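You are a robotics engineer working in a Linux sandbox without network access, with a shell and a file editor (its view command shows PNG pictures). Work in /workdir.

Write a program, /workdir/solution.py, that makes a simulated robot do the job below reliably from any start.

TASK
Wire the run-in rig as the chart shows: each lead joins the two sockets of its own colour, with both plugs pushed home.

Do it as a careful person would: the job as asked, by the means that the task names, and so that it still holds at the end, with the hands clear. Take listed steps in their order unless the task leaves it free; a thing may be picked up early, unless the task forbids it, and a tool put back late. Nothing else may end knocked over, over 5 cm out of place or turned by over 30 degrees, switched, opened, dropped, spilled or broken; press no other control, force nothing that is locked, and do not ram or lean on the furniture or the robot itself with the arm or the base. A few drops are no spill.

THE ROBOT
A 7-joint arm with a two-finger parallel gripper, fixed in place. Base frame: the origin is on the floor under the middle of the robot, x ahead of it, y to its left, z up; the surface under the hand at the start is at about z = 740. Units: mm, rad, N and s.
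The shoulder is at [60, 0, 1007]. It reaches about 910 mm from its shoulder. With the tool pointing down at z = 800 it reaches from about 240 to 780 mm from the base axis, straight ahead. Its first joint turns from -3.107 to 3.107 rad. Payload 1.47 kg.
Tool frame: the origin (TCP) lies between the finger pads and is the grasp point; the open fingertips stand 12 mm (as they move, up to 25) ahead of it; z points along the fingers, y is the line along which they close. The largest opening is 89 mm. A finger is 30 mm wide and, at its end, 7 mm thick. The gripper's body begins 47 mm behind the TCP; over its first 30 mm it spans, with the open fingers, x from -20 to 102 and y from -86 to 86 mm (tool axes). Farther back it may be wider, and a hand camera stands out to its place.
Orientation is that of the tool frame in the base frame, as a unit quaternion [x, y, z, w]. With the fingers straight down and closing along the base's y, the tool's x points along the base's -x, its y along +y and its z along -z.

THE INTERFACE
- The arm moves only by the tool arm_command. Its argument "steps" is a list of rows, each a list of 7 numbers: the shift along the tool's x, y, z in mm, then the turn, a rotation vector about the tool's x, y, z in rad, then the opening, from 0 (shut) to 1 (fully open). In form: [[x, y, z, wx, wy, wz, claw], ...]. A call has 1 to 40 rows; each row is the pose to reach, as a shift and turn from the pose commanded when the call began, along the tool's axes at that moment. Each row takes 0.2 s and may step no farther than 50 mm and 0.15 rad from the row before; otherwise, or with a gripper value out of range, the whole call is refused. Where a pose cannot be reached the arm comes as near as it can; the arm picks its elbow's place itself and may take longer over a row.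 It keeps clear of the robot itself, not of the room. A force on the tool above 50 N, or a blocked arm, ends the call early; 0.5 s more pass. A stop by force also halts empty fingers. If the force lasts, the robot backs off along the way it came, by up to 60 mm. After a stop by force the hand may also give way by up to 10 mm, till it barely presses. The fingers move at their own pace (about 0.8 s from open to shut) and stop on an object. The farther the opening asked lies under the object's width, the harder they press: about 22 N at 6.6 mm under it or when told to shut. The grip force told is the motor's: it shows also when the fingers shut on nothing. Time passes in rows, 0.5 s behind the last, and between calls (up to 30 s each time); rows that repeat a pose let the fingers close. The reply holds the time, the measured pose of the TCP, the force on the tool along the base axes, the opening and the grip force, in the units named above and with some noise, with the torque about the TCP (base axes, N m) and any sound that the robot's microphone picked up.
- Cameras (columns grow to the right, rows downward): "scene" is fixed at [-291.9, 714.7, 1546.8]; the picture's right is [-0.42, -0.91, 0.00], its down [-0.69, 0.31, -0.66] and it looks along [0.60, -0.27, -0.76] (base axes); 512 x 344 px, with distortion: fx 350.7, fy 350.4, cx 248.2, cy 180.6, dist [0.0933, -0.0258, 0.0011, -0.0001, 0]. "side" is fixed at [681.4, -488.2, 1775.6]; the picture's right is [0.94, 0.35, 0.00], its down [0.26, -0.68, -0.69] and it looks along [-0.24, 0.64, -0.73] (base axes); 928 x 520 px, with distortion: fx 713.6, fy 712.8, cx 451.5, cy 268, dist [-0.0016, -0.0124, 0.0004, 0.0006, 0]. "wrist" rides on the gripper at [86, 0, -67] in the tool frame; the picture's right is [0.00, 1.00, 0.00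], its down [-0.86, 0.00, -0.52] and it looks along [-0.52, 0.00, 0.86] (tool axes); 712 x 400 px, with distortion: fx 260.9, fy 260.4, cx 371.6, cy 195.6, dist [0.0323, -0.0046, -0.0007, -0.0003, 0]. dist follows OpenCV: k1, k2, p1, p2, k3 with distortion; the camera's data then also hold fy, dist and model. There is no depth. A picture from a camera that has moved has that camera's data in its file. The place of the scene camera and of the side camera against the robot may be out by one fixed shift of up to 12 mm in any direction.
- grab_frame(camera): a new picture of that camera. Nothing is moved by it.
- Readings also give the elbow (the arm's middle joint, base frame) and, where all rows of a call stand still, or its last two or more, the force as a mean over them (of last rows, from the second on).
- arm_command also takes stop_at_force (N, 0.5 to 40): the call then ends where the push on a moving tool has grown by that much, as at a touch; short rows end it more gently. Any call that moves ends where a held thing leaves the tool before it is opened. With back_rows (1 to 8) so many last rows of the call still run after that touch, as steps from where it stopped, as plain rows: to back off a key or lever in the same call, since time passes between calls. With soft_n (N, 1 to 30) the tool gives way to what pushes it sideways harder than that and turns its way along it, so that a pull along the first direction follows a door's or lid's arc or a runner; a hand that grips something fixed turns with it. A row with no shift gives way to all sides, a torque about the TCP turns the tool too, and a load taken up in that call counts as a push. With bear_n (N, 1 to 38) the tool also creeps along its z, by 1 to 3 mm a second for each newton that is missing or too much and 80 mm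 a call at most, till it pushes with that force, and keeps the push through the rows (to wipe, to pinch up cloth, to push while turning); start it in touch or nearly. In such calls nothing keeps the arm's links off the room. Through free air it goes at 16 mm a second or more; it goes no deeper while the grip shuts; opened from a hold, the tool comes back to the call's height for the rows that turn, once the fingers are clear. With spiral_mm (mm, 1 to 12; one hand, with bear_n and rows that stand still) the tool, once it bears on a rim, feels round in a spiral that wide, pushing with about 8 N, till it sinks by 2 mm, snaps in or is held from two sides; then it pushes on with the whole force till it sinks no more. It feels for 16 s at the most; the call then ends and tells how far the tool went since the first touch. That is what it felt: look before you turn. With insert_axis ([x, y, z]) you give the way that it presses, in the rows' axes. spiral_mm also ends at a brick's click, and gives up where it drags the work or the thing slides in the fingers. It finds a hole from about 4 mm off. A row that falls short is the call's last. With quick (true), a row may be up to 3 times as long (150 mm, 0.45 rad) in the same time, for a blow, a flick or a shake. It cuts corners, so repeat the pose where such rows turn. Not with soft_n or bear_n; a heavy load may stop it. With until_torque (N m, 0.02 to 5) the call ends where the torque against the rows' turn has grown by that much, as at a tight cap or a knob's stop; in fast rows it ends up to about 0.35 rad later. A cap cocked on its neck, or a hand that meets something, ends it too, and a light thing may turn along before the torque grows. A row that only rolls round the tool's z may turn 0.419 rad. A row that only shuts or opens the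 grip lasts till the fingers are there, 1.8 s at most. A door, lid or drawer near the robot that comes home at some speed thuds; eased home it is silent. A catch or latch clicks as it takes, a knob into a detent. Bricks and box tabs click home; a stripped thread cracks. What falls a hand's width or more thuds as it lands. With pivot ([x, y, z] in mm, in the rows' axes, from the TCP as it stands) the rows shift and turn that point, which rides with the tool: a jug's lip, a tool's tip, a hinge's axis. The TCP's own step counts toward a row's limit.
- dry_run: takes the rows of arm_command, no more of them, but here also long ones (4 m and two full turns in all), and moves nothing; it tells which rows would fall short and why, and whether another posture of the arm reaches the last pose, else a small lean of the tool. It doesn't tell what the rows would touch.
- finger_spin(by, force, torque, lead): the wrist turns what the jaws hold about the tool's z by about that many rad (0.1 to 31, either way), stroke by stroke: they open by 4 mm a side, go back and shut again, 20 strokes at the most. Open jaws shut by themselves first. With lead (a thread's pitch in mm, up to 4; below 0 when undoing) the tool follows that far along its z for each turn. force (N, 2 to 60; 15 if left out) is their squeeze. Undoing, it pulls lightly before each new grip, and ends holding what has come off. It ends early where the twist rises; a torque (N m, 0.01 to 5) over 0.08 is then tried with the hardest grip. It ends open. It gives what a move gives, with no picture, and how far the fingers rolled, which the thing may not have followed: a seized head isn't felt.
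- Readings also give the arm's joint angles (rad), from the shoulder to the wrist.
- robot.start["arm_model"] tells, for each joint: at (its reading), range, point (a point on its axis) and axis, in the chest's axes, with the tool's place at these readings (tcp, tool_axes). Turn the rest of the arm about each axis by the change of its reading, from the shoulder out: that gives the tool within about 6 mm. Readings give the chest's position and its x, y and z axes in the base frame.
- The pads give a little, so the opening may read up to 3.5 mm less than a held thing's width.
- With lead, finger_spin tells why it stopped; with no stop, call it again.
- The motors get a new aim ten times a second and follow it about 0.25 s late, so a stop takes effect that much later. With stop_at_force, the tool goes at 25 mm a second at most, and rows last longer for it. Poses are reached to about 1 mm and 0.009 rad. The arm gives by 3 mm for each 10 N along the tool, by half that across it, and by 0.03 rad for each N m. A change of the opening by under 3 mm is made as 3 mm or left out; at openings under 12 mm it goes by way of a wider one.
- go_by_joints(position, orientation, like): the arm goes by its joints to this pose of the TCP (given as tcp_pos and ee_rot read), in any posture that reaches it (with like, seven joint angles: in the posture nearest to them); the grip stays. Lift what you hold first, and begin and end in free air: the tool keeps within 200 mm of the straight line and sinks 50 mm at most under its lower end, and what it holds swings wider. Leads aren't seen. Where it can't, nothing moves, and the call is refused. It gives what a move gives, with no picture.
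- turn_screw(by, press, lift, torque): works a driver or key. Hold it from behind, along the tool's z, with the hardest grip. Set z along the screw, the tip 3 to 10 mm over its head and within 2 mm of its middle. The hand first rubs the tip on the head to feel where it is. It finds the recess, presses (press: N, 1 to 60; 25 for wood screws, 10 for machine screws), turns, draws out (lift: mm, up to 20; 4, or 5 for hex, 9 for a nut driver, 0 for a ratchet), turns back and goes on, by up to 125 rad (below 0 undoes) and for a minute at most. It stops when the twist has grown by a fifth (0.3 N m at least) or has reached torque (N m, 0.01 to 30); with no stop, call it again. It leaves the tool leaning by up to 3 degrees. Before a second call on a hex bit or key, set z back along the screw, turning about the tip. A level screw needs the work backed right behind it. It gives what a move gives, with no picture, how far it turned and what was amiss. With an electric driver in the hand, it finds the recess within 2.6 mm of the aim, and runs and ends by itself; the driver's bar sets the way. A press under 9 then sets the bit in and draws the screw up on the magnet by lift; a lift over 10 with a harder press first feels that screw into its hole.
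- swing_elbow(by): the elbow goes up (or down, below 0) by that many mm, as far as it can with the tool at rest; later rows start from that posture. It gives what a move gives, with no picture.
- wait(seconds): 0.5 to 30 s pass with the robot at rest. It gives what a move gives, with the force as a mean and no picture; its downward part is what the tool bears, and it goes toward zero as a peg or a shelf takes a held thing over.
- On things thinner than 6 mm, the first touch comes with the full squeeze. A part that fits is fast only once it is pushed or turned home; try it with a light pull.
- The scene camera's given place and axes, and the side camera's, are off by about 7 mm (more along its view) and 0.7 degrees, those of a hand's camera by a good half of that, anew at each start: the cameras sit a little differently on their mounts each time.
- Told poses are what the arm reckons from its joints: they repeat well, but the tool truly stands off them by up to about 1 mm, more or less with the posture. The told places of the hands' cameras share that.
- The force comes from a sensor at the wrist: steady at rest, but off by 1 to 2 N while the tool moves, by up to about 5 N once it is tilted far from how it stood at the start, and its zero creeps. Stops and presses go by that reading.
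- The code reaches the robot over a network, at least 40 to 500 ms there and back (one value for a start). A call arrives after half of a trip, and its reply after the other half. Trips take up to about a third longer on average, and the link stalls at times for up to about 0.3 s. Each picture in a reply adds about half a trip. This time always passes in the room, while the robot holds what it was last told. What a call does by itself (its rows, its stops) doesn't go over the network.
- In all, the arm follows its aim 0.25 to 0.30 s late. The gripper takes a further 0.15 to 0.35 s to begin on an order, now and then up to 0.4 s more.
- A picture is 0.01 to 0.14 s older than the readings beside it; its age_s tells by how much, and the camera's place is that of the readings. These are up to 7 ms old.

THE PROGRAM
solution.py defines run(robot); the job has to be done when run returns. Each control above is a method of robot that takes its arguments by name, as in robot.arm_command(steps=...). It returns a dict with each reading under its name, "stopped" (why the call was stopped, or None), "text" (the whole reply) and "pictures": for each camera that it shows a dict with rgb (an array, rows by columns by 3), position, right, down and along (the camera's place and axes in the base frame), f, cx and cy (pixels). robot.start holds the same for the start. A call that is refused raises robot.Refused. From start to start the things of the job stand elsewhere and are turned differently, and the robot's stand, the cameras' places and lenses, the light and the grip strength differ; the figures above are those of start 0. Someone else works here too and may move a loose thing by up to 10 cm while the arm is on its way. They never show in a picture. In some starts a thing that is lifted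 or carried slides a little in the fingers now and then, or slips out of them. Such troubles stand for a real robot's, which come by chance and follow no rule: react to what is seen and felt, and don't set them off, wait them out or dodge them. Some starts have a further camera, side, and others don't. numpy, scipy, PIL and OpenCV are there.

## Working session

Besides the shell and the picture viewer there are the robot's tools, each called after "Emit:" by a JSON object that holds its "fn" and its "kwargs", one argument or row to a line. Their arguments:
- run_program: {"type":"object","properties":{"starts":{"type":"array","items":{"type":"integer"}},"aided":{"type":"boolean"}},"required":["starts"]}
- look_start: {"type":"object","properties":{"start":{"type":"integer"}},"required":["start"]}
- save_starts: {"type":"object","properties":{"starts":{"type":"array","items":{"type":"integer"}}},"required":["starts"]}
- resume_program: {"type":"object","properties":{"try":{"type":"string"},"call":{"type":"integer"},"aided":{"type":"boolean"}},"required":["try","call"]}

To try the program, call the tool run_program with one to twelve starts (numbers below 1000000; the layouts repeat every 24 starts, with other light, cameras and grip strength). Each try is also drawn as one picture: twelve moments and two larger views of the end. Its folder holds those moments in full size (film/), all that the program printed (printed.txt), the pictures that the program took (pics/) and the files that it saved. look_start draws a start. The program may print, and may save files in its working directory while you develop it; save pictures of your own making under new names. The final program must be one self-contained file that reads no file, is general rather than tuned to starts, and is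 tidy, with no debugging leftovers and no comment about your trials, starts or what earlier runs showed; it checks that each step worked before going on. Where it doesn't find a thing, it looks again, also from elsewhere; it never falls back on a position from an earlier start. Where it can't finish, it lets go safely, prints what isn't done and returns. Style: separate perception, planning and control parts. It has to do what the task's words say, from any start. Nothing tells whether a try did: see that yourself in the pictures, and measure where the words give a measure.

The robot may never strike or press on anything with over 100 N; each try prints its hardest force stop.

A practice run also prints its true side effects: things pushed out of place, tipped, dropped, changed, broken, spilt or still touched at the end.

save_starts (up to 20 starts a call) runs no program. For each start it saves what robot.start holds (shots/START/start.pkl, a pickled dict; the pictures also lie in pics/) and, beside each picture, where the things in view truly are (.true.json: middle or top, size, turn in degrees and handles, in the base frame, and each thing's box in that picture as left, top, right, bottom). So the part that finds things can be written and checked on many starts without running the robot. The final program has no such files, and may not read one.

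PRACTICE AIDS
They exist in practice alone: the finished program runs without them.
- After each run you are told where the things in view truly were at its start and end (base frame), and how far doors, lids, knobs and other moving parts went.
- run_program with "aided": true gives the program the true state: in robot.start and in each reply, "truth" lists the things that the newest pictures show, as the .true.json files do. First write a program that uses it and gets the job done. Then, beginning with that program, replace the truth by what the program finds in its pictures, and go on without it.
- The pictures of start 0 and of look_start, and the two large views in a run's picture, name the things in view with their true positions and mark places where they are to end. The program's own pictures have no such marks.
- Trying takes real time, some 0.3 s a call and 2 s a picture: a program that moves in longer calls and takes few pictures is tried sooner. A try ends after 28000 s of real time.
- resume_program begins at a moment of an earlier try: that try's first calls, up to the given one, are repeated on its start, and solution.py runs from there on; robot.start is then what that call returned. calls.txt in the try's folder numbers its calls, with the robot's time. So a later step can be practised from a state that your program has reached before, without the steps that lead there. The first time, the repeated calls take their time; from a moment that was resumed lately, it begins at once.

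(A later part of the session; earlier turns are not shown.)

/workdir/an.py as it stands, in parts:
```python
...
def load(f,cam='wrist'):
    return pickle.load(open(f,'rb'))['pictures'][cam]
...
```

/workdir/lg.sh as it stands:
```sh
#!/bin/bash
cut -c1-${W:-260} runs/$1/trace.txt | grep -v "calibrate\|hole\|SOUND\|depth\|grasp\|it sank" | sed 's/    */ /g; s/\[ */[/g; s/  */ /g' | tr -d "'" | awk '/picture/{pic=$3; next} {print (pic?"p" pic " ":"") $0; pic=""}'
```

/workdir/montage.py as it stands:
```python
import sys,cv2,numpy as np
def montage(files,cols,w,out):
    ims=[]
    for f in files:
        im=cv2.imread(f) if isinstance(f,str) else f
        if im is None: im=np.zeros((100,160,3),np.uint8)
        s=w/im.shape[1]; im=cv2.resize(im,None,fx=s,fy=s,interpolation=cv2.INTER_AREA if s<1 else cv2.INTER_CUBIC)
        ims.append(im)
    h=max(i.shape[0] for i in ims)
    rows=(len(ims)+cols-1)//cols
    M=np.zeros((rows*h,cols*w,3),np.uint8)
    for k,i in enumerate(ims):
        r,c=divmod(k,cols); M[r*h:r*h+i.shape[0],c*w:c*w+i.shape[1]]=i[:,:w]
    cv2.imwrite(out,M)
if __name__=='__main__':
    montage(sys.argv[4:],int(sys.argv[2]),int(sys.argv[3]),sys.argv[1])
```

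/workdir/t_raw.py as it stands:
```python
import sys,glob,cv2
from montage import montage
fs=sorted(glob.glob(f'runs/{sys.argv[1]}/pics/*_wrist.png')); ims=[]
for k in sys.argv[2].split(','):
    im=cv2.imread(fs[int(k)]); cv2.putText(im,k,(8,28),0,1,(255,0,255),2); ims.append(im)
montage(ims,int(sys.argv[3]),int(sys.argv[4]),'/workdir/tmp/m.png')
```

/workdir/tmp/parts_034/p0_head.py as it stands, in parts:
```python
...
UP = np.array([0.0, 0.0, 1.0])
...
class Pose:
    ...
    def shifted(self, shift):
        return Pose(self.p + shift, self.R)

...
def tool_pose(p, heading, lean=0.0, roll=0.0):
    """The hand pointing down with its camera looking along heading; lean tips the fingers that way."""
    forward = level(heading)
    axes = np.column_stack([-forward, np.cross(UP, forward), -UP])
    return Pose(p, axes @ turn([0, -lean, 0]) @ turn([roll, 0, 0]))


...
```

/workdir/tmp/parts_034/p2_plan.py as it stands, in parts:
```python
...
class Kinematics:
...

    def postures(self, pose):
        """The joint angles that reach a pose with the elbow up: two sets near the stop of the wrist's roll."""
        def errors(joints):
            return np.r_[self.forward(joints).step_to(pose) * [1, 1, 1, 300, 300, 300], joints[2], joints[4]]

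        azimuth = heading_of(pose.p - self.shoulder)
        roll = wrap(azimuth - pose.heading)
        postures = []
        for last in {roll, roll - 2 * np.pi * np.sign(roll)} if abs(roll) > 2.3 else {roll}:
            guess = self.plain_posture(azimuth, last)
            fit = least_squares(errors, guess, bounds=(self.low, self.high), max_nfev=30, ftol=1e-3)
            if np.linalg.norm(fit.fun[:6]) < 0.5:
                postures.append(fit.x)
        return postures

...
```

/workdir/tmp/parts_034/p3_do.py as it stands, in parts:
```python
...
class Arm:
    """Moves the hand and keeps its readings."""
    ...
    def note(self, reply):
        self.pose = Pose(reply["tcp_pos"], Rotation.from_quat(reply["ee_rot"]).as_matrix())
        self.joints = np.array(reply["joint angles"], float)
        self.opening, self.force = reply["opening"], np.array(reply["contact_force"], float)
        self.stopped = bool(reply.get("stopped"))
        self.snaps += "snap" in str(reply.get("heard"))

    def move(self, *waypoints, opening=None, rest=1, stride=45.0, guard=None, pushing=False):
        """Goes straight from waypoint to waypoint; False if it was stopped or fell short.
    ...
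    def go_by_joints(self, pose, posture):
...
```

```bash
cd /workdir && cat t_calls.py; grep -n "go_by_joints" runs/035_start496/calls.txt | head; cat parts/p9_dev.py
```

```text
import pickle,sys,numpy as np
from scipy.spatial.transform import Rotation as R
np.set_printoptions(precision=0,suppress=True,linewidth=200)
L=pickle.load(open(f'/workdir/runs/{sys.argv[1]}/log.pkl','rb'))
for i in range(int(sys.argv[2]),int(sys.argv[3])):
    n,kw,r=L[i]
    if isinstance(r,str): print(i,n,'REFUSED',r[:100])
    elif 'tcp_pos' in r:
        M=R.from_quat(r['ee_rot']).as_matrix(); st=np.array(kw.get('steps',[[0]*7]))
        print(i,n[:3],r['t'],np.array(r['tcp_pos']),'h%.0f l%.0f'%(np.degrees(np.arctan2(-M[1,0],-M[0,0])),np.degrees(np.arccos(min(-M[2,2],1)))),'F',np.array(r['contact_force']),round(r['opening']),len(st),st[-1,:3],'g',kw.get('stop_at_force'),'J',np.round(np.array(r['joint angles']),1).tolist(),(r['stopped'] or '')[:60],'SHORT'*('out of reach' in r['text']))
21:21 52.2 s go_by_joints
53:53 163.2 s go_by_joints
59:59 182.1 s go_by_joints
65:65 201.0 s go_by_joints
71:71 220.4 s go_by_joints
77:77 243.9 s go_by_joints
107:107 319.9 s go_by_joints
218:218 602.4 s go_by_joints
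287:287 767.6 s go_by_joints


# ---- development wrapper (not part of the final program)
import pickle, time, traceback
np.set_printoptions(precision=1, suppress=True, linewidth=200)
LIMIT = 2000
_LOG = []
_T = [0.0]
_W = [None]
_F = []
def say(*a):
    if not _F: _F.append(open('trace.txt', 'w'))
    print('%6.1f' % _T[0], *a, flush=True, file=_F[0])
class Setback(Exception):
    def __init__(s, text):
        super().__init__(text); say('SETBACK', text)
class Recorder:
    def __init__(s, robot):
        s.r, s.start, s.Refused = robot, robot.start, robot.Refused
        _LOG.append(('start', None, dict(robot.start, pictures={k: dict(p, rgb=None) for k, p in robot.start['pictures'].items()}))); s.n = 0; s.truth = robot.start.get('truth')
    def __getattr__(s, name):
        def call(**kw):
            if _T[0] - s.start['t'] > LIMIT: raise TimeoutError('watchdog')
            try: r = getattr(s.r, name)(**kw)
            except s.Refused as e:
                _LOG.append((name, kw, str(e))); say('REFUSED', name, e); raise
            _T[0] = r.get('t', _T[0])
            q = dict(r)
            if q.get('pictures'):
                s.n += 1
                q['pictures'] = {k: dict(p, rgb=None) for k, p in q['pictures'].items()}
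                say('   picture', s.n, 'call', len(_LOG))
            _LOG.append((name, kw, q))
            if r.get('stopped'): say('   STOP call', len(_LOG) - 1, ('force' if 'as much as was asked' in r['stopped'] else r['stopped'][:150]), r.get('contact_force'), r.get('opening'))
            if name == 'go_by_joints': say('   by joints', r['joint angles'])
            if 'out of reach' in r['text']: say('   SHORT call', len(_LOG) - 1)
            for k in r:
                if 'sound' in k or 'heard' in k: say('   SOUND', r[k])
            return r
        return call
def _loc(p):
    rig = _W[0].bench.rig
    return '%s h%.0f' % (rig.frame.to_local(p.p), np.degrees(wrap(p.heading - rig.heading)))
def _hook(owner, name, after):
    f = owner[name] if isinstance(owner, dict) else getattr(owner, name)
    def g(*a, **k):
        r = f(*a, **k); after(r, *a, **k); return r
    if isinstance(owner, dict): owner[name] = g
    else: setattr(owner, name, g)
G = globals()
_hook(G, 'calibrate', lambda r, *a: say('calibrate', r[1][:3], np.degrees(r[1][3:]), r[0].frame.p, r[2], round(r[3], 2)))
_hook(Bench, 'update', lambda r, b, *a: say('   loose', ' | '.join('%s%s %s %.2f' % ('*' * (p in r), p.colour[:3], _loc(p.pose), p.trust) for p in b.loose if p in r), '; kept', len(b.loose) - len(r)))
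_hook(Planner, 'next_move', lambda r, *a: say('MOVE', r and (r[0].colour, _loc(r[0].pose), '%.2f' % r[0].trust, r[1]), sorted({u[:3] + '>' + l[:3] for u, l, _ in a[0].bench.crossings if {u, l} <= set(a[0].bench.open_colours())})))
_hook(Planner, 'plan_pick', lambda r, *a: say('   pick', r and (r.grip.part, 'set %.0f' % np.linalg.norm((r.grip.centre - r.grip.spot.p)[:2]), r.grip.opening, r.grip.gap, 'lean %.0f' % np.degrees(np.arccos(-r.tool.R[2, 2])), 'direct' if r.direct else 'STAGE', 'back' * r.grip.backwards, '%.1f %.1f %.1f' % (r.grip.crowding, r.grip.cost, r.cost), str(r.posture[[2, 6]]))))
_hook(Planner, 'plan_set_down', lambda r, pl, c, t, held, *a: say('   set down', r and _loc(r * held)))
_hook(Wiring, 'grasp', lambda r, w, *a: say('   grasp', r.p))
_hook(G, 'find_pin', lambda r, *a: r is None and say('   NO PIN'))
_hook(G, 'refine_hold', lambda r, v, c, h: say('   pin', r and (h.to_local(r.to_base([PIN_TIP, 0, 0])) - [PIN_TIP, 0, 0]), r and 'pitch %.1f' % -np.degrees(h.step_to(r)[4])))
_hook(Arm, 'grip', lambda r, a, *o: say('   shut', a.opening, r, 'force', _LOG[-1][2]['grasp_force']))
_hook(G, 'shows_body', lambda r, *a: r or say('   NO BODY'))
_hook(Arm, 'feel_for_hole', lambda r, *a: say('   SPIRAL'))
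_hook(G, 'find_hole', lambda r, v, g, rig: say('   hole', None if r is None else rig.frame.R.T @ (r - g)))
_hook(Wiring, 'depth_of', lambda r, w, held, hole: say('   depth', w.bench.rig.frame.R.T @ ((w.arm.pose * held).to_base([PIN_TIP, 0, 0]) - hole), 'F', w.bench.rig.frame.R.T @ w.arm.force))
_hook(G, 'seat_gap', lambda r, v, rig, k: say('   gap', k, r if r is None else round(r, 1)))
_hook(Wiring, 'search', lambda r, w, c: say('search', c, r))
_hook(Planner, 'grips_in_space', lambda r, pl, c, leads: say('TUG', c, {k: len(v) for k, v in leads.items()}, [(_loc(g.spot), g.backwards, round(g.cost, 1), round(g.crowding, 1)) for g in r[:3]]))
_hook(Planner, 'blocker_of', lambda r, pl, plug: r is None or say('IN THE WAY', plug.colour, _loc(plug.pose), r))
_hook(Wiring, 'unplug', lambda r, w, k, held: say('UNPLUGGED', k, r))
def run(robot):
    t0 = time.time(); rec = Recorder(robot)
    try:
        _W[0] = Wiring(rec); undone = _W[0].do()
        print("Not done: " + "; ".join(undone) if undone else "All ten plugs are home.")
    except Exception:
        print(traceback.format_exc())
    finally:
        pickle.dump(_LOG, open('log.pkl', 'wb'))
    say('real', round(time.time() - t0), 'pictures', rec.n)
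```

```bash
cd /workdir && python3 t_calls.py 035_start496 47 66; cat > t_joints.py <<'EOF'
import pickle,glob,numpy as np,sys
np.set_printoptions(precision=2,suppress=True,linewidth=220)
tot=bad=ref=0
for f in sorted(glob.glob('/workdir/runs/03[3-9]_*/log.pkl')+glob.glob('/workdir/runs/04*/log.pkl')):
    L=pickle.load(open(f,'rb')); J=None
    for i,(n,kw,r) in enumerate(L):
        if n=='go_by_joints':
            tot+=1; like=np.array(kw['like']); p=np.array(kw['position']); d=np.hypot(p[0]-60,p[1])
            if isinstance(r,str): ref+=1; print(f.split('/')[-2],i,'REF  from',J,'like',like,'d %.0f z %.0f'%(d,p[2]))
            else:
                got=np.array(r['joint angles'])
                if abs(got[2]-like[2])>0.9 or abs(got[6]-like[6])>1: bad+=1; print(f.split('/')[-2],i,'ODD  from',J,'like',like,'got',got,'d %.0f z %.0f'%(d,p[2]))
        if not isinstance(r,str) and 'joint angles' in r: J=np.array(r['joint angles'])
print(tot,bad,ref)
EOF
python3 t_joints.py
```

```text
47 arm 137.9 [557. 291. 806.] h45 l1 F [ 0.  0. -0.] 24 4 [0. 0. 0.] g None J [0.6, 0.6, -0.1, 1.8, 0.0, 0.8, 2.9]  
48 arm 140.7 [557. 291. 855.] h45 l1 F [ 0. -0. -0.] 24 2 [  1.   0. -48.] g 8 J [0.6, 0.5, -0.1, 1.7, 0.0, 1.0, 2.9]  
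50 arm 152.7 [557. 291. 955.] h45 l1 F [ 0. -0. -0.] 24 3 [   2.    0. -100.] g 8 J [0.6, 0.4, -0.1, 1.6, 0.0, 1.2, 2.9]  
51 arm 155.9 [348. 345. 955.] h51 l0 F [ 0. -0.  0.] 27 6 [109. 187.   2.] g None J [2.5, 0.5, -1.8, 2.1, 0.5, 1.2, 2.7]  
52 arm 157.2 [348. 346. 955.] h51 l0 F [ 0. -0. -0.] 27 2 [-0. -0.  0.] g None J [2.5, 0.5, -1.8, 2.1, 0.5, 1.2, 2.7]  
53 go_by_joints REFUSED it found no way there; nothing moved
54 go_ 163.2 [348. 346. 955.] h-76 l0 F [ 0. -0. -0.] 27 1 [0 0 0] g None J [-0.4, 1.3, 1.9, 2.0, -1.1, 1.7, -0.1]  
55 arm 167.9 [348. 346. 955.] h51 l0 F [ 0. -0. -0.] 27 19 [0. 0. 0.] g None J [-0.3, 1.5, 2.0, 2.0, -1.3, 2.0, -2.3]  
56 arm 169.6 [316. 308. 841.] h51 l0 F [ 0. -0.  0.] 27 4 [ 49.   1. 114.] g None J [-0.5, 1.7, 1.8, 2.3, -1.5, 1.8, -2.2]  
58 arm 176.9 [316. 308. 956.] h51 l0 F [ 0. -0.  0.] 27 3 [   0.    0. -114.] g 8 J [-0.4, 1.5, 2.1, 2.2, -1.2, 2.0, -2.2]  
59 arm 178.3 [348. 347. 954.] h51 l0 F [ 0.  0. -0.] 27 3 [-49.  -1.   0.] g None J [-0.3, 1.5, 2.0, 2.0, -1.3, 1.9, -2.3]  
60 go_by_joints REFUSED it found no way there; nothing moved
61 go_ 182.1 [348. 345. 955.] h-76 l0 F [-0. -0.  0.] 27 1 [0 0 0] g None J [-0.4, 1.2, 1.9, 2.0, -1.1, 1.7, -0.1]  
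62 arm 186.8 [349. 345. 955.] h51 l0 F [-0.  0. -0.] 27 19 [0. 0. 0.] g None J [-0.3, 1.5, 2.0, 2.0, -1.3, 1.9, -2.3]  
63 arm 188.5 [318. 308. 841.] h51 l0 F [-0.  0. -0.] 27 4 [ 48.   1. 114.] g None J [-0.5, 1.7, 1.8, 2.3, -1.5, 1.8, -2.2]  
65 arm 195.7 [318. 308. 955.] h51 l0 F [ 0. -0. -0.] 27 3 [   0.    0. -114.] g 8 J [-0.4, 1.5, 2.1, 2.2, -1.2, 2.0, -2.2]  
033_start294 203 REF  from [ 2.09  1.2  -1.9   2.03  1.09  1.68  2.44] like [ 1.36  0.32 -0.58  2.35  0.33  0.55  2.99] d 450 z 955
033_start294 204 ODD  from [ 2.09  1.2  -1.9   2.03  1.09  1.68  2.44] like [0.76 0.4  0.   1.8  0.   1.   2.2 ] got [-0.47  1.42  2.    2.02 -1.24  1.89 -0.07] d 450 z 955
033_start296 14 ODD  from [-0.64  0.71  1.66  2.12 -0.99  0.93 -2.45] like [ 0.3   0.14  0.51  2.22 -0.17  0.45 -2.99] got [-0.64  0.71  1.66  2.12 -0.99  0.93 -2.45] d 533 z 955
033_start296 284 ODD  from [ 2.08  0.75 -1.73  2.03  0.76  1.34  2.54] like [ 0.91  0.34 -0.25  2.27  0.16  0.55  2.99] got [ 2.08  0.75 -1.73  2.03  0.76  1.34  2.54] d 462 z 956
033_start297 135 ODD  from [-0.64  0.9   1.81  2.06 -0.88  1.44 -2.51] like [ 0.29  0.27  0.48  2.39 -0.25  0.53 -2.99] got [-0.64  0.9   1.81  2.06 -0.88  1.44 -2.51] d 450 z 956
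033_start300 76 REF  from [ 2.62  0.29 -1.62  2.07  0.32  1.11  3.01] like [ 1.65  0.39 -0.54  2.25  0.37  0.58  2.99] d 465 z 955
033_start300 77 ODD  from [ 2.62  0.29 -1.62  2.07  0.32  1.11  3.01] like [1.1 0.4 0.  1.8 0.  1.  2.2] got [-0.18  1.2   1.88  1.98 -1.11  1.69 -0.16] d 465 z 955
033_start300 187 REF  from [ 2.51  0.49 -1.74  2.1   0.53  1.19  2.78] like [ 1.65  0.19 -0.67  2.55  0.26  0.46  2.99] d 450 z 955
033_start300 188 ODD  from [ 2.51  0.49 -1.74  2.1   0.53  1.19  2.78] like [0.94 0.4  0.   1.8  0.   1.   2.2 ] got [-0.3   1.39  1.98  2.02 -1.21  1.85 -0.08] d 450 z 955
033_start300 235 ODD  from [-0.59  0.54  1.75  2.1  -0.57  1.21 -2.79] like [ 0.32  0.27  0.62  2.42 -0.32  0.52 -2.99] got [-0.59  0.55  1.75  2.1  -0.58  1.21 -2.78] d 450 z 955
034_start318 240 ODD  from [ 2.33  0.5  -1.75  2.11  0.54  1.18  2.69] like [ 1.05  0.29 -0.28  2.35  0.16  0.51  2.99] got [ 2.32  0.55 -1.75  2.1   0.58  1.2   2.66] d 450 z 954
034_start321 142 ODD  from [-0.69  0.79  1.78  2.07 -0.79  1.36 -2.53] like [ 0.39  0.25  0.38  2.4  -0.19  0.52 -2.99] got [-0.69  0.79  1.78  2.07 -0.79  1.36 -2.53] d 450 z 956
034_start324 74 REF  from [ 2.61  0.26 -1.6   2.07  0.29  1.1   3.04] like [ 1.65  0.39 -0.54  2.25  0.37  0.58  2.99] d 466 z 955
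034_start324 75 ODD  from [ 2.61  0.26 -1.6   2.07  0.29  1.1   3.04] like [1.1 0.4 0.  1.8 0.  1.  2.2] got [-0.18  1.19  1.87  1.98 -1.1   1.68 -0.17] d 466 z 955
034_start324 160 ODD  from [-0.37 -0.36  1.47  2.08  0.4   1.13  2.79] like [ 0.79  0.35  0.41  2.28 -0.27  0.55 -2.99] got [-0.42  0.18  1.7   2.09 -0.2   1.08 -3.03] d 460 z 955
034_start325 247 ODD  from [-0.12  0.45  1.64  2.05 -0.49  1.18 -2.76] like [ 1.05  0.35  0.29  2.26 -0.19  0.56 -2.99] got [-0.12  0.45  1.64  2.05 -0.49  1.18 -2.76] d 466 z 956
034_start344 14 ODD  from [-0.65  0.68  1.65  2.12 -0.97  0.91 -2.46] like [ 0.3   0.14  0.51  2.22 -0.17  0.45 -2.99] got [-0.65  0.68  1.65  2.12 -0.97  0.91 -2.46] d 533 z 954
035_start496 53 REF  from [ 2.45  0.51 -1.75  2.11  0.54  1.19  2.7 ] like [ 1.35  0.19 -0.45  2.5   0.18  0.48  2.99] d 450 z 955
035_start496 54 ODD  from [ 2.45  0.51 -1.75  2.11  0.54  1.19  2.7 ] like [0.88 0.4  0.   1.8  0.   1.   2.2 ] got [-0.43  1.26  1.93  2.03 -1.13  1.72 -0.13] d 450 z 955
035_start496 60 REF  from [-0.33  1.48  2.03  2.01 -1.28  1.94 -2.27] like [ 1.33  0.19 -0.44  2.5   0.17  0.48  2.99] d 450 z 955
035_start496 61 ODD  from [-0.33  1.48  2.03  2.01 -1.28  1.94 -2.27] like [0.87 0.4  0.   1.8  0.   1.   2.2 ] got [-0.43  1.24  1.92  2.03 -1.12  1.72 -0.12] d 450 z 955
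035_start496 67 REF  from [-0.33  1.49  2.04  2.01 -1.28  1.94 -2.27] like [ 1.33  0.19 -0.44  2.5   0.17  0.48  2.99] d 450 z 955
035_start496 68 ODD  from [-0.33  1.49  2.04  2.01 -1.28  1.94 -2.27] like [0.87 0.4  0.   1.8  0.   1.   2.2 ] got [-0.43  1.24  1.92  2.03 -1.12  1.72 -0.13] d 450 z 955
035_start496 74 REF  from [-0.33  1.48  2.03  2.01 -1.28  1.94 -2.27] like [ 1.33  0.19 -0.44  2.5   0.17  0.48  2.99] d 450 z 955
035_start496 75 ODD  from [-0.33  1.48  2.03  2.01 -1.28  1.94 -2.27] like [0.87 0.4  0.   1.8  0.   1.   2.2 ] got [-0.44  1.24  1.92  2.04 -1.12  1.71 -0.13] d 450 z 955
035_start497 161 ODD  from [ 2.39  0.23 -1.79  2.12  0.26  1.09  2.97] like [ 1.07  0.33 -0.39  2.31  0.24  0.54  2.99] got [ 2.03  1.11 -1.87  2.05  1.03  1.6   2.41] d 451 z 954
035_start497 167 ODD  from [ 2.03  1.1  -1.86  2.05  1.03  1.59  2.42] like [ 1.1   0.32 -0.42  2.32  0.25  0.55  2.99] got [ 2.03  1.1  -1.86  2.05  1.03  1.59  2.42] d 450 z 954
035_start497 173 ODD  from [ 2.04  1.08 -1.86  2.05  1.01  1.57  2.43] like [ 1.1   0.32 -0.43  2.32  0.25  0.55  2.99] got [ 2.04  1.08 -1.86  2.05  1.01  1.57  2.43] d 450 z 954
035_start497 179 ODD  from [ 2.04  1.07 -1.85  2.05  1.    1.56  2.44] like [ 1.1   0.32 -0.42  2.32  0.25  0.55  2.99] got [ 2.04  1.07 -1.85  2.05  1.    1.56  2.44] d 450 z 954
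036_start506 18 ODD  from [ 2.06 -0.38 -1.55  2.05 -0.42  1.14 -2.78] like [ 0.22  0.34  0.21  2.06 -0.1   0.76 -2.99] got [-0.79  0.04  1.18  2.06 -0.05  1.07 -3.06] d 470 z 955
036_start506 221 ODD  from [-1.09  0.57  1.75  2.1  -0.61  1.23 -2.89] like [-0.35  0.4   0.78  2.31 -0.51  0.6  -2.99] got [-1.09  0.6   1.75  2.1  -0.63  1.24 -2.87] d 450 z 955
036_start507 26 ODD  from [-0.84  0.97  1.8   2.03 -0.94  1.49 -2.58] like [-0.05  0.39  0.57  2.27 -0.39  0.57 -2.99] got [-0.85  0.95  1.79  2.03 -0.93  1.48 -2.59] d 459 z 954
216 24 8
```

```bash
cd /workdir && python3 t_calls.py 035_start497 156 170; python3 t_calls.py 034_start318 238 246;  python3 t_calls.py 034_start321 140 148; grep -l swing_elbow runs/*/calls.txt | head
```

```text
156 arm 452.7 [486. 430. 854.] h45 l0 F [-0.  0.  0.] 24 2 [ -0.  -0. -49.] g 8 J [1.0, 0.6, -0.2, 1.6, 0.2, 1.0, 3.0]  
158 arm 460.5 [487. 430. 954.] h45 l0 F [ 0.  0. -0.] 24 3 [  -0.   -0. -100.] g 8 J [1.0, 0.5, -0.2, 1.4, 0.1, 1.2, 3.1]  
159 arm 462.8 [414. 278. 953.] h37 l0 F [-1.  0. -0.] 24 5 [159. -56.  -0.] g None J [2.4, 0.2, -1.8, 2.1, 0.2, 1.1, 3.0]  
160 arm 464.1 [415. 279. 953.] h36 l0 F [-0. -0.  0.] 24 2 [ 0.  0. -0.] g None J [2.4, 0.2, -1.8, 2.1, 0.3, 1.1, 3.0]  
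161 go_ 466.4 [415. 278. 954.] h36 l0 F [-0. -0. -0.] 24 1 [0 0 0] g None J [2.0, 1.1, -1.9, 2.0, 1.0, 1.6, 2.4]  
162 arm 467.7 [414. 278. 954.] h36 l0 F [-0. -0.  0.] 24 2 [0. 0. 0.] g None J [2.0, 1.1, -1.9, 2.0, 1.0, 1.6, 2.4]  
163 arm 470.1 [414. 278. 835.] h36 l0 F [-0.  0. -0.] 27 4 [ -0.   0. 118.] g None J [2.0, 1.2, -1.6, 2.2, 1.2, 1.4, 2.4]  
165 arm 478.0 [414. 278. 954.] h36 l0 F [ 0.  0. -0.] 27 3 [   0.    0. -118.] g 8 J [2.0, 1.1, -1.9, 2.0, 1.0, 1.6, 2.4]  
166 arm 479.4 [414. 278. 954.] h36 l0 F [ 0.  0. -0.] 27 2 [0. 0. 0.] g None J [2.0, 1.1, -1.9, 2.0, 1.0, 1.6, 2.4]  
167 go_ 480.6 [415. 277. 954.] h36 l0 F [-0.  0. -0.] 27 1 [0 0 0] g None J [2.0, 1.1, -1.9, 2.0, 1.0, 1.6, 2.4]  
168 arm 482.0 [415. 277. 954.] h36 l0 F [-0.  0. -0.] 27 2 [0. 0. 0.] g None J [2.0, 1.1, -1.9, 2.0, 1.0, 1.6, 2.4]  
169 arm 484.0 [414. 276. 839.] h36 l0 F [ 0. -0. -0.] 27 4 [  0.   0. 114.] g None J [2.0, 1.2, -1.6, 2.2, 1.2, 1.4, 2.4]  
238 arm 540.1 [386. 310. 953.] h45 l0 F [-0.  0. -0.] 27 8 [158. 269.   1.] g None J [2.3, 0.5, -1.7, 2.1, 0.5, 1.2, 2.7]  
239 arm 541.1 [386. 310. 954.] h45 l0 F [0. 0. 0.] 27 2 [ 0.  0. -0.] g None J [2.3, 0.5, -1.7, 2.1, 0.5, 1.2, 2.7]  
240 go_ 542.0 [386. 310. 954.] h45 l0 F [0. 0. 0.] 27 1 [0 0 0] g None J [2.3, 0.5, -1.7, 2.1, 0.6, 1.2, 2.7]  
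241 arm 543.0 [387. 310. 954.] h45 l0 F [-0.  0.  0.] 27 2 [0. 0. 0.] g None J [2.3, 0.5, -1.7, 2.1, 0.6, 1.2, 2.7]  
242 arm 544.4 [380. 303. 836.] h45 l0 F [-0.  0.  0.] 27 4 [  9.   0. 118.] g None J [2.1, 0.6, -1.4, 2.3, 0.8, 0.9, 2.6]  
244 arm 548.5 [381. 305. 816.] h44 l0 F [-0.  0.  0.] 27 2 [-1. -0. 20.] g None J [2.0, 0.6, -1.3, 2.3, 0.8, 0.9, 2.6]  
245 arm 551.2 [381. 304. 766.] h44 l0 F [0. 0. 0.] 27 8 [ 0. -0. 50.] g 5 J [1.9, 0.7, -1.1, 2.3, 0.9, 0.8, 2.5]  
140 arm 336.0 [378. 318. 956.] h45 l0 F [ 0. -0.  0.] 27 9 [ 109. -301.    3.] g None J [-0.7, 0.8, 1.8, 2.1, -0.8, 1.4, -2.5]  
141 arm 337.1 [378. 319. 956.] h44 l0 F [ 0. -0.  0.] 27 2 [-0.  0.  0.] g None J [-0.7, 0.8, 1.8, 2.1, -0.8, 1.4, -2.5]  
142 go_ 338.0 [378. 319. 956.] h44 l0 F [ 0. -0.  0.] 27 1 [0 0 0] g None J [-0.7, 0.8, 1.8, 2.1, -0.8, 1.4, -2.5]  
143 arm 339.1 [378. 319. 956.] h44 l0 F [ 0. -0.  0.] 27 2 [0. 0. 0.] g None J [-0.7, 0.8, 1.8, 2.1, -0.8, 1.4, -2.5]  
144 arm 340.5 [362. 304. 841.] h44 l0 F [ 0. -0. -0.] 27 4 [ 21.  -0. 115.] g None J [-0.7, 0.8, 1.6, 2.3, -1.0, 1.1, -2.4]  
146 arm 343.1 [366. 305. 821.] h43 l0 F [ 0. -0.  0.] 27 2 [-3. -1. 20.] g None J [-0.6, 0.8, 1.5, 2.3, -1.0, 1.1, -2.4]  
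147 arm 345.9 [366. 306. 771.] h43 l0 F [ 0. -0.  0.] 27 8 [-0.  0. 50.] g 5 J [-0.5, 0.9, 1.3, 2.3, -1.1, 1.0, -2.3]  
runs/003_start0/calls.txt
```

```bash
cd /workdir && cat runs/003_start0/printed.txt | grep -i -A3 "swing\|elbow" | cut -c1-400 | head -30; cp solution.py tmp/solution_dev_036.py
cat parts/p0_head.py parts/p1_see.py parts/p2_plan.py parts/p3_do.py > solution.py
cat >> solution.py <<'EOF'

def run(robot):
    np.set_printoptions(precision=2, suppress=True, linewidth=200)
    arm = Arm(robot)
    def show(tag, r=None):
        print(tag, arm.pose.p, arm.joints, None if r is None else (r.get('elbow'), r.get('stopped'), r['t']))
    for gate, h, low, like in (([414, 278, 954], 36, [414, 278, 835], [2.03, 1.11, -1.87, 2.05, 1.03, 1.6, 2.41]),
                         ([348, 346, 955], 51, [316, 308, 841], [-0.33, 1.48, 2.03, 2.01, -1.28, 1.94, -2.27]),
                         ([348, 346, 955], 51, [316, 308, 841], [2.45, 0.51, -1.75, 2.11, 0.54, 1.19, 2.7])):
        g = tool_pose(gate, np.radians(h))
        print(arm.go_by_joints(g, np.array(like))); show('gate')
        l = tool_pose(np.array(low) + [0, 0, 20], np.radians(h))
        print('postures', arm.kinematics.postures(l))
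        arm.move(l, opening=26); show('low')
        for k in range(2):
            try:
                r = robot.swing_elbow(by=300); arm.note(r); show('swung', r); print(r['text'][:300].replace('\n', ' / '))
            except robot.Refused as e: print('refused', e)
        arm.move(l.shifted(-20 * UP)); show('lower')
        arm.move(g); show('up')
        try:
            r = robot.swing_elbow(by=300); arm.note(r); show('swung', r)
        except robot.Refused as e: print('refused', e)
EOF
```

```text
elbow: [356.9, -9.0, 995.9]
out of reach, approached as far as the arm can: row 1 (row 1: joint 7 at its end (1 is at the shoulder); short by 1.0 mm and 0.122 rad)
joints allow a turn about the tool's z of: [6.109, 0.0]
chest position: [-0.0, -0.1, 1007.0]
--
elbow: [28.9, 191.0, 1232.9]
chest position: [-0.0, -0.1, 1007.0]
chest axes: [[1.0, 0.0001, 0.0], [-0.0001, 1.0, 0.0], [0.0, 0.0, 1.0]]
45 t 18.1 [399.4, 380.6, 899.8] head 44.9 tilt 0.2 [2.009, 0.703, -1.396, 1.939, 0.759, 1.185, 2.679] [23.9, 200.1, 1224.0] None
--
swing t 27.7 [399.7, 380.4, 899.8] head 60.0 tilt 0.2 [1.67, 1.984, -2.299, 1.881, 1.848, 2.351, 2.157] [71.0, 285.1, 920.9] None
swing t 29.2 [399.4, 380.5, 900.3] head 60.0 tilt 0.3 [1.899, 1.614, -1.958, 1.869, 1.497, 1.958, 2.119] [10.9, 294.0, 1014.0] None
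600 t 32.0 [600.2, -0.5, 902.0] head 50.2 tilt 0.2 [1.028, 1.461, -1.845, 1.751, 1.412, 1.817, 1.51] [253.1, 222.0, 1053.1] None
650 t 33.3 [650.8, -1.0, 790.2] head 50.1 tilt 0.1 [0.925, 1.59, -1.663, 1.611, 1.587, 1.662, 1.585] [277.8, 203.1, 1006.2] None
700 t 34.4 [699.9, 0.0, 790.2] head 49.5 tilt 0.2 [0.764, 1.58, -1.663, 1.347, 1.599, 1.655, 1.695] [307.8, 165.0, 1008.8] None
--
elbow: [357.0, 1.0, 1020.9]
out of reach, approached as far as the arm can: row 1 (row 1: the arm is stretched; short by 39.0 mm and 0.0 rad)
joints allow a turn about the tool's z of: [1.047, -5.061]
chest position: [-0.0, -0.1, 1007.0]
```

Emit:
{"fn": "run_program", "kwargs": {
  "starts": [22],
  "aided": true
}}

```text
start 22: the program ran to its end; ended at 41 s after 21 calls; force stops 0; side effects: none; picture: runs/037_start22/film.png
truly, at the start (base frame, mm): red lead middle [106.0, 617.0, 743.0]; red plug middle [191.0, 690.0, 746.0], turned -81.0 degrees; red plug middle [210.0, 576.0, 746.0], turned -81.0 degrees; black lead middle [188.0, 446.0, 743.0]; black plug middle [263.0, 528.0, 746.0], turned -73.0 degrees; black plug middle [296.0, 417.0, 746.0], turned -73.0 degrees; yellow lead middle [353.0, 248.0, 743.0]; yellow plug middle [345.0, 360.0, 746.0], turned -27.0 degrees; yellow plug middle [448.0, 306.0, 746.0], turned -27.0 degrees; green lead middle [492.0, 186.0, 743.0]; green plug middle [512.0, 296.0, 746.0], turned -42.0 degrees; green plug middle [599.0, 219.0, 746.0], turned -42.0 degrees; blue lead middle [750.0, 62.0, 743.0]; blue plug middle [753.0, 173.0, 746.0], turned -33.0 degrees; blue plug middle [851.0, 110.0, 746.0], turned -33.0 degrees
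truly, at the end (base frame, mm): red lead middle [106.0, 617.0, 743.0]; red plug middle [191.0, 690.0, 746.0], turned -81.0 degrees; red plug middle [210.0, 576.0, 746.0], turned -81.0 degrees; black lead middle [188.0, 446.0, 743.0]; black plug middle [263.0, 528.0, 746.0], turned -73.0 degrees; black plug middle [296.0, 417.0, 746.0], turned -73.0 degrees; yellow lead middle [353.0, 248.0, 743.0]; yellow plug middle [345.0, 360.0, 746.0], turned -27.0 degrees; yellow plug middle [448.0, 306.0, 746.0], turned -27.0 degrees; green lead middle [492.0, 186.0, 743.0]; green plug middle [512.0, 296.0, 746.0], turned -42.0 degrees; green plug middle [599.0, 219.0, 746.0], turned -42.0 degrees; blue lead middle [750.0, 62.0, 743.0]; blue plug middle [753.0, 173.0, 746.0], turned -33.0 degrees; blue plug middle [851.0, 110.0, 746.0], turned -33.0 degrees
w [315.1 308.  860.8] [-0.53  1.57  1.86  2.32 -1.37  1.78 -2.23] None
swung [316.2 308.  861.1] [-1.01  0.2   1.89  2.44 -0.27  0.79 -2.95] ([125.0, -9.1, 1296.9], None, 26.6)
t: 26.6 / tcp_pos: [316.2, 308.0, 861.1] / ee_rot: [-0.431, 0.902, -0.002, -0.002] / contact_force: [0.0, 0.3, 0.1] / moment: [-0.05, 0.0, 0.01] / opening: 26.2 / grasp_force: 0.1 / joint angles: [-1.009, 0.202, 1.892, 2.438, -0.272, 0.791, -2.95] / elbow: [125.0, -9.1, 1296.9] / out of reach, approached as far as th
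swung [316.1 308.3 861.5] [-1.01  0.2   1.89  2.44 -0.27  0.79 -2.95] ([125.2, -10.1, 1296.9], None, 27.7)
t: 27.7 / tcp_pos: [316.1, 308.3, 861.5] / ee_rot: [-0.431, 0.902, -0.001, -0.002] / contact_force: [-0.1, 0.4, 0.0] / moment: [-0.07, -0.03, 0.01] / opening: 26.2 / grasp_force: 0.2 / joint angles: [-1.007, 0.204, 1.89, 2.438, -0.274, 0.791, -2.948] / elbow: [125.2, -10.1, 1296.9] / out of reach, approached as far a
lower [316.4 307.9 841.3] [-0.83  0.14  1.71  2.46 -0.22  0.72 -2.99] None
up [348.  345.7 954.9] [-0.75  0.4   1.76  2.12 -0.43  1.14 -2.82] None
swung [348.1 345.7 955.1] [-0.89  0.22  1.83  2.13 -0.24  1.08 -2.97] ([131.1, -7.1, 1295.8], None, 32.0)
False
gate [348.1 345.7 955.1] [-0.89  0.22  1.83  2.13 -0.24  1.08 -2.97] None
postures [array([-0.19, -0.14,  1.07,  2.45,  0.18,  0.77,  2.99])]
low [315.7 308.3 860.9] [-0.84  0.39  1.74  2.43 -0.52  0.85 -2.77] None
swung [316.2 308.3 861. ] [-1.02  0.2   1.9   2.44 -0.27  0.78 -2.95] ([125.0, -9.9, 1297.1], None, 35.5)
t: 35.5 / tcp_pos: [316.2, 308.3, 861.0] / ee_rot: [-0.43, 0.903, 0.001, 0.0] / contact_force: [0.3, 0.0, 0.0] / moment: [0.0, 0.03, -0.01] / opening: 26.2 / grasp_force: 0.2 / joint angles: [-1.018, 0.204, 1.901, 2.443, -0.274, 0.784, -2.948] / elbow: [125.0, -9.9, 1297.1] / out of reach, approached as far as the ar
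swung [316.2 308.2 861. ] [-1.02  0.21  1.9   2.44 -0.27  0.78 -2.95] ([124.9, -11.1, 1297.2], None, 36.6)
t: 36.6 / tcp_pos: [316.2, 308.2, 861.0] / ee_rot: [-0.43, 0.903, 0.001, 0.0] / contact_force: [0.0, 0.1, 0.1] / moment: [-0.01, -0.02, 0.0] / opening: 26.2 / grasp_force: 0.0 / joint angles: [-1.018, 0.206, 1.899, 2.443, -0.274, 0.784, -2.948] / elbow: [124.9, -11.1, 1297.2] / out of reach, approached as far as the 
lower [316.7 307.7 840.9] [-0.86  0.14  1.73  2.47 -0.21  0.71 -3.  ] None
up [347.9 346.3 954.8] [-0.74  0.4   1.75  2.12 -0.43  1.14 -2.82] None
swung [347.9 346.2 954.7] [-0.89  0.22  1.83  2.13 -0.24  1.08 -2.97] ([131.0, -6.7, 1295.9], None, 40.9)
```

```bash
cd /workdir && cp tmp/solution_dev_036.py solution.py; cut -c1-200 runs/037_start22/printed.txt | head -16
```

```text
True
gate [414.  277.8 953.8] [ 2.03  1.12 -1.87  2.05  1.03  1.6   2.41] None
postures [array([ 1.73,  0.2 , -1.08,  2.27,  0.25,  0.79,  2.99]), array([-0.16,  0.14,  0.83,  2.27, -0.15,  0.78, -2.99])]
low [414.3 277.6 854.8] [ 2.02  1.19 -1.67  2.17  1.2   1.43  2.38] None
swung [414.2 277.6 854.9] [ 1.87  0.28 -1.24  2.26  0.37  0.82  2.9 ] ([78.2, 109.0, 1282.9], None, 10.0)
t: 10.0 / tcp_pos: [414.2, 277.6, 854.9] / ee_rot: [-0.308, 0.951, 0.0, 0.0] / contact_force: [0.6, 0.1, 0.1] / moment: [-0.02, 0.08, 0.01] / opening: 26.2 / grasp_force: 0.1 / joint angles: [1.874, 0
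swung [413.6 278.2 854.8] [ 1.73  0.2  -1.08  2.27  0.25  0.79  3.  ] ([93.0, 89.0, 1288.9], None, 11.3)
t: 11.3 / tcp_pos: [413.6, 278.2, 854.8] / ee_rot: [-0.308, 0.951, 0.0, -0.001] / contact_force: [0.4, -0.1, -0.1] / moment: [0.02, 0.05, 0.0] / opening: 26.2 / grasp_force: 0.0 / joint angles: [1.731
lower [414.  277.9 835.1] [ 1.68  0.26 -1.03  2.28  0.33  0.75  2.94] None
up [413.9 278.  954.4] [ 2.36  0.28 -1.78  2.13  0.31  1.1   2.94] None
swung [413.9 277.9 954.4] [ 2.44  0.21 -1.84  2.13  0.23  1.08  3.  ] ([57.2, 68.1, 1296.9], None, 15.4)
True
gate [348.2 345.6 955.4] [-0.36  1.41  2.    2.01 -1.23  1.88 -2.29] None
postures [array([-0.19, -0.14,  1.07,  2.45,  0.18,  0.77,  2.99])]
low [315.1 308.  860.8] [-0.53  1.57  1.86  2.32 -1.37  1.78 -2.23] None
swung [316.2 308.  861.1] [-1.01  0.2   1.89  2.44 -0.27  0.79 -2.95] ([125.0, -9.1, 1296.9], None, 26.6)
```

```bash
cd /workdir && W=200 ./lg.sh 035_start494 | grep -B7 -A8 "SETBACK"; echo; W=200 ./lg.sh 035_start500 | grep -B7 -A8 "SETBACK"; echo; W=200 ./lg.sh 036_start514 | grep -B7 -A8 "SETBACK"
```

```text
p31  475.6 pin [-0.1 0. 0.3] pitch 0.5
 485.3 SPIRAL
p32  492.9 loose *bla [-19. 143.6 6.9] h21 0.60 ; kept 1
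 492.9 gap 4 -0.7
 492.9 MOVE (black, [-19. 143.6 6.9] h21, 0.60, 3) []
 492.9 pick (body, set 8, 26.0, 1.5, lean 12, direct, , 0.0 1.0 1.2, [0. 3.])
p33  502.1 loose ; kept 2
 502.1 SETBACK a black plug is not where it was seen
p34  511.0 loose *bla [-19.5 144.7 6.5] h23 0.49 ; kept 1
 511.0 search black True
 511.0 MOVE (black, [-19.5 144.7 6.5] h23, 0.49, 3) []
 511.0 pick (body, set 8, 26.0, 1.5, lean 12, direct, , 0.0 1.0 1.2, [0. 3.])
p35  518.2 loose *bla [-19.5 144.5 6.6] h22 0.38 ; kept 1
 518.2 pick (body, set 8, 26.0, 1.5, lean 12, direct, , 0.0 1.0 1.2, [0. 3.])
 530.5 shut 13.1 True force 27.9
p36  540.6 pin [-0.3 -0. 1. ] pitch 1.6

p24  384.9 loose *bla [-31.6 156.1 6.5] h-6 0.87 ; kept 4
 384.9 gap 0 0.2
p25  396.1 loose *red [-132.8 304.5 6.6] h24 0.99 | *bla [-31.2 154.3 6.6] h-6 0.98 | *bla [-44.7 39.3 6.6] h-7 0.98 ; kept 2
 396.1 search red True
 396.1 MOVE (black, [-31.2 154.3 6.6] h-6, 0.98, 1) []
 396.1 pick (body, set 8, 26.0, 1.5, lean 0, direct, , 0.0 0.0 0.3, [-0.5 3. ])
p26  405.4 loose *bla [-44.7 41.8 6.4] h-8 0.69 ; kept 4
 405.4 SETBACK a black plug is not where it was seen
p27  416.1 loose *red [-133. 304.7 6.6] h24 0.98 | *bla [-44.3 39.4 6.5] h-7 0.99 | *bla [-31.4 154.9 6.6] h-6 0.65 ; kept 2
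 416.1 search black True
 416.1 MOVE (black, [-44.3 39.4 6.5] h-7, 0.99, 3) []
 416.1 pick (body, set 8, 26.0, 1.5, lean 0, direct, , 0.0 0.0 0.0, [-0.2 3. ])
p28  424.0 loose *bla [-44.1 40.2 7.1] h-7 0.88 | *bla [-32. 154.9 7.1] h-7 0.64 ; kept 3
 424.0 pick (body, set 8, 26.0, 1.5, lean 0, direct, , 0.0 0.0 0.0, [-0.2 3. ])
 437.4 shut 12.8 True force 28.0
p29  447.0 pin [-0.5 0. 0.2] pitch 0.6

 265.2 shut 12.7 True force 27.6
p18  280.2 pin [0.3 -0. 0.7] pitch 0.8
p19  293.1 loose *yel [-39.3 53.3 6.8] h40 0.98 ; kept 5
 293.1 gap 6 0.1
 293.1 MOVE (green, [-59.9 -13. 6.4] h29, 0.35, 5) [gre>yel]
 293.1 pick (body, set 8, 26.0, 5.3, lean 0, direct, , 1.0 1.0 1.0, [0. 2.5])
p20  304.0 loose *gre [-118.3 -37.7 7.2] h58 0.99 ; kept 5
 304.0 SETBACK a green plug is not where it was seen
 304.0 MOVE (green, [-118.3 -37.7 7.2] h58, 0.99, 5) [gre>yel]
 304.0 pick (body, set 8, 26.0, 5.3, lean 0, direct, , 2.5 2.5 2.5, [0. 2.])
p21  314.8 loose *gre [-118.5 -37.3 6.7] h58 0.99 ; kept 5
 314.8 pick (body, set 8, 26.0, 5.3, lean 0, direct, , 2.5 2.5 2.5, [0. 1.9])
 327.9 shut 12.7 True force 28.1
p22  336.3 pin [0.5 -0. -0.3] pitch -0.7
p23  349.2 loose *yel [-40.6 51.6 6.8] h43 0.98 ; kept 4
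 349.2 gap 5 0.3
```

```bash
cd /workdir && python3 t_raw.py 035_start494 32,33,35 3 700 && cp tmp/m.png tmp/m1.png && python3 t_raw.py 035_start500 25,26,28 3 700 && python3 -c "
from PIL import Image
a=Image.open('tmp/m1.png');b=Image.open('tmp/m.png')
c=Image.new('RGB',(a.width,a.height+b.height));c.paste(a,(0,0));c.paste(b,(0,a.height));c.save('tmp/m.png')"
```

```text
(no output)
```

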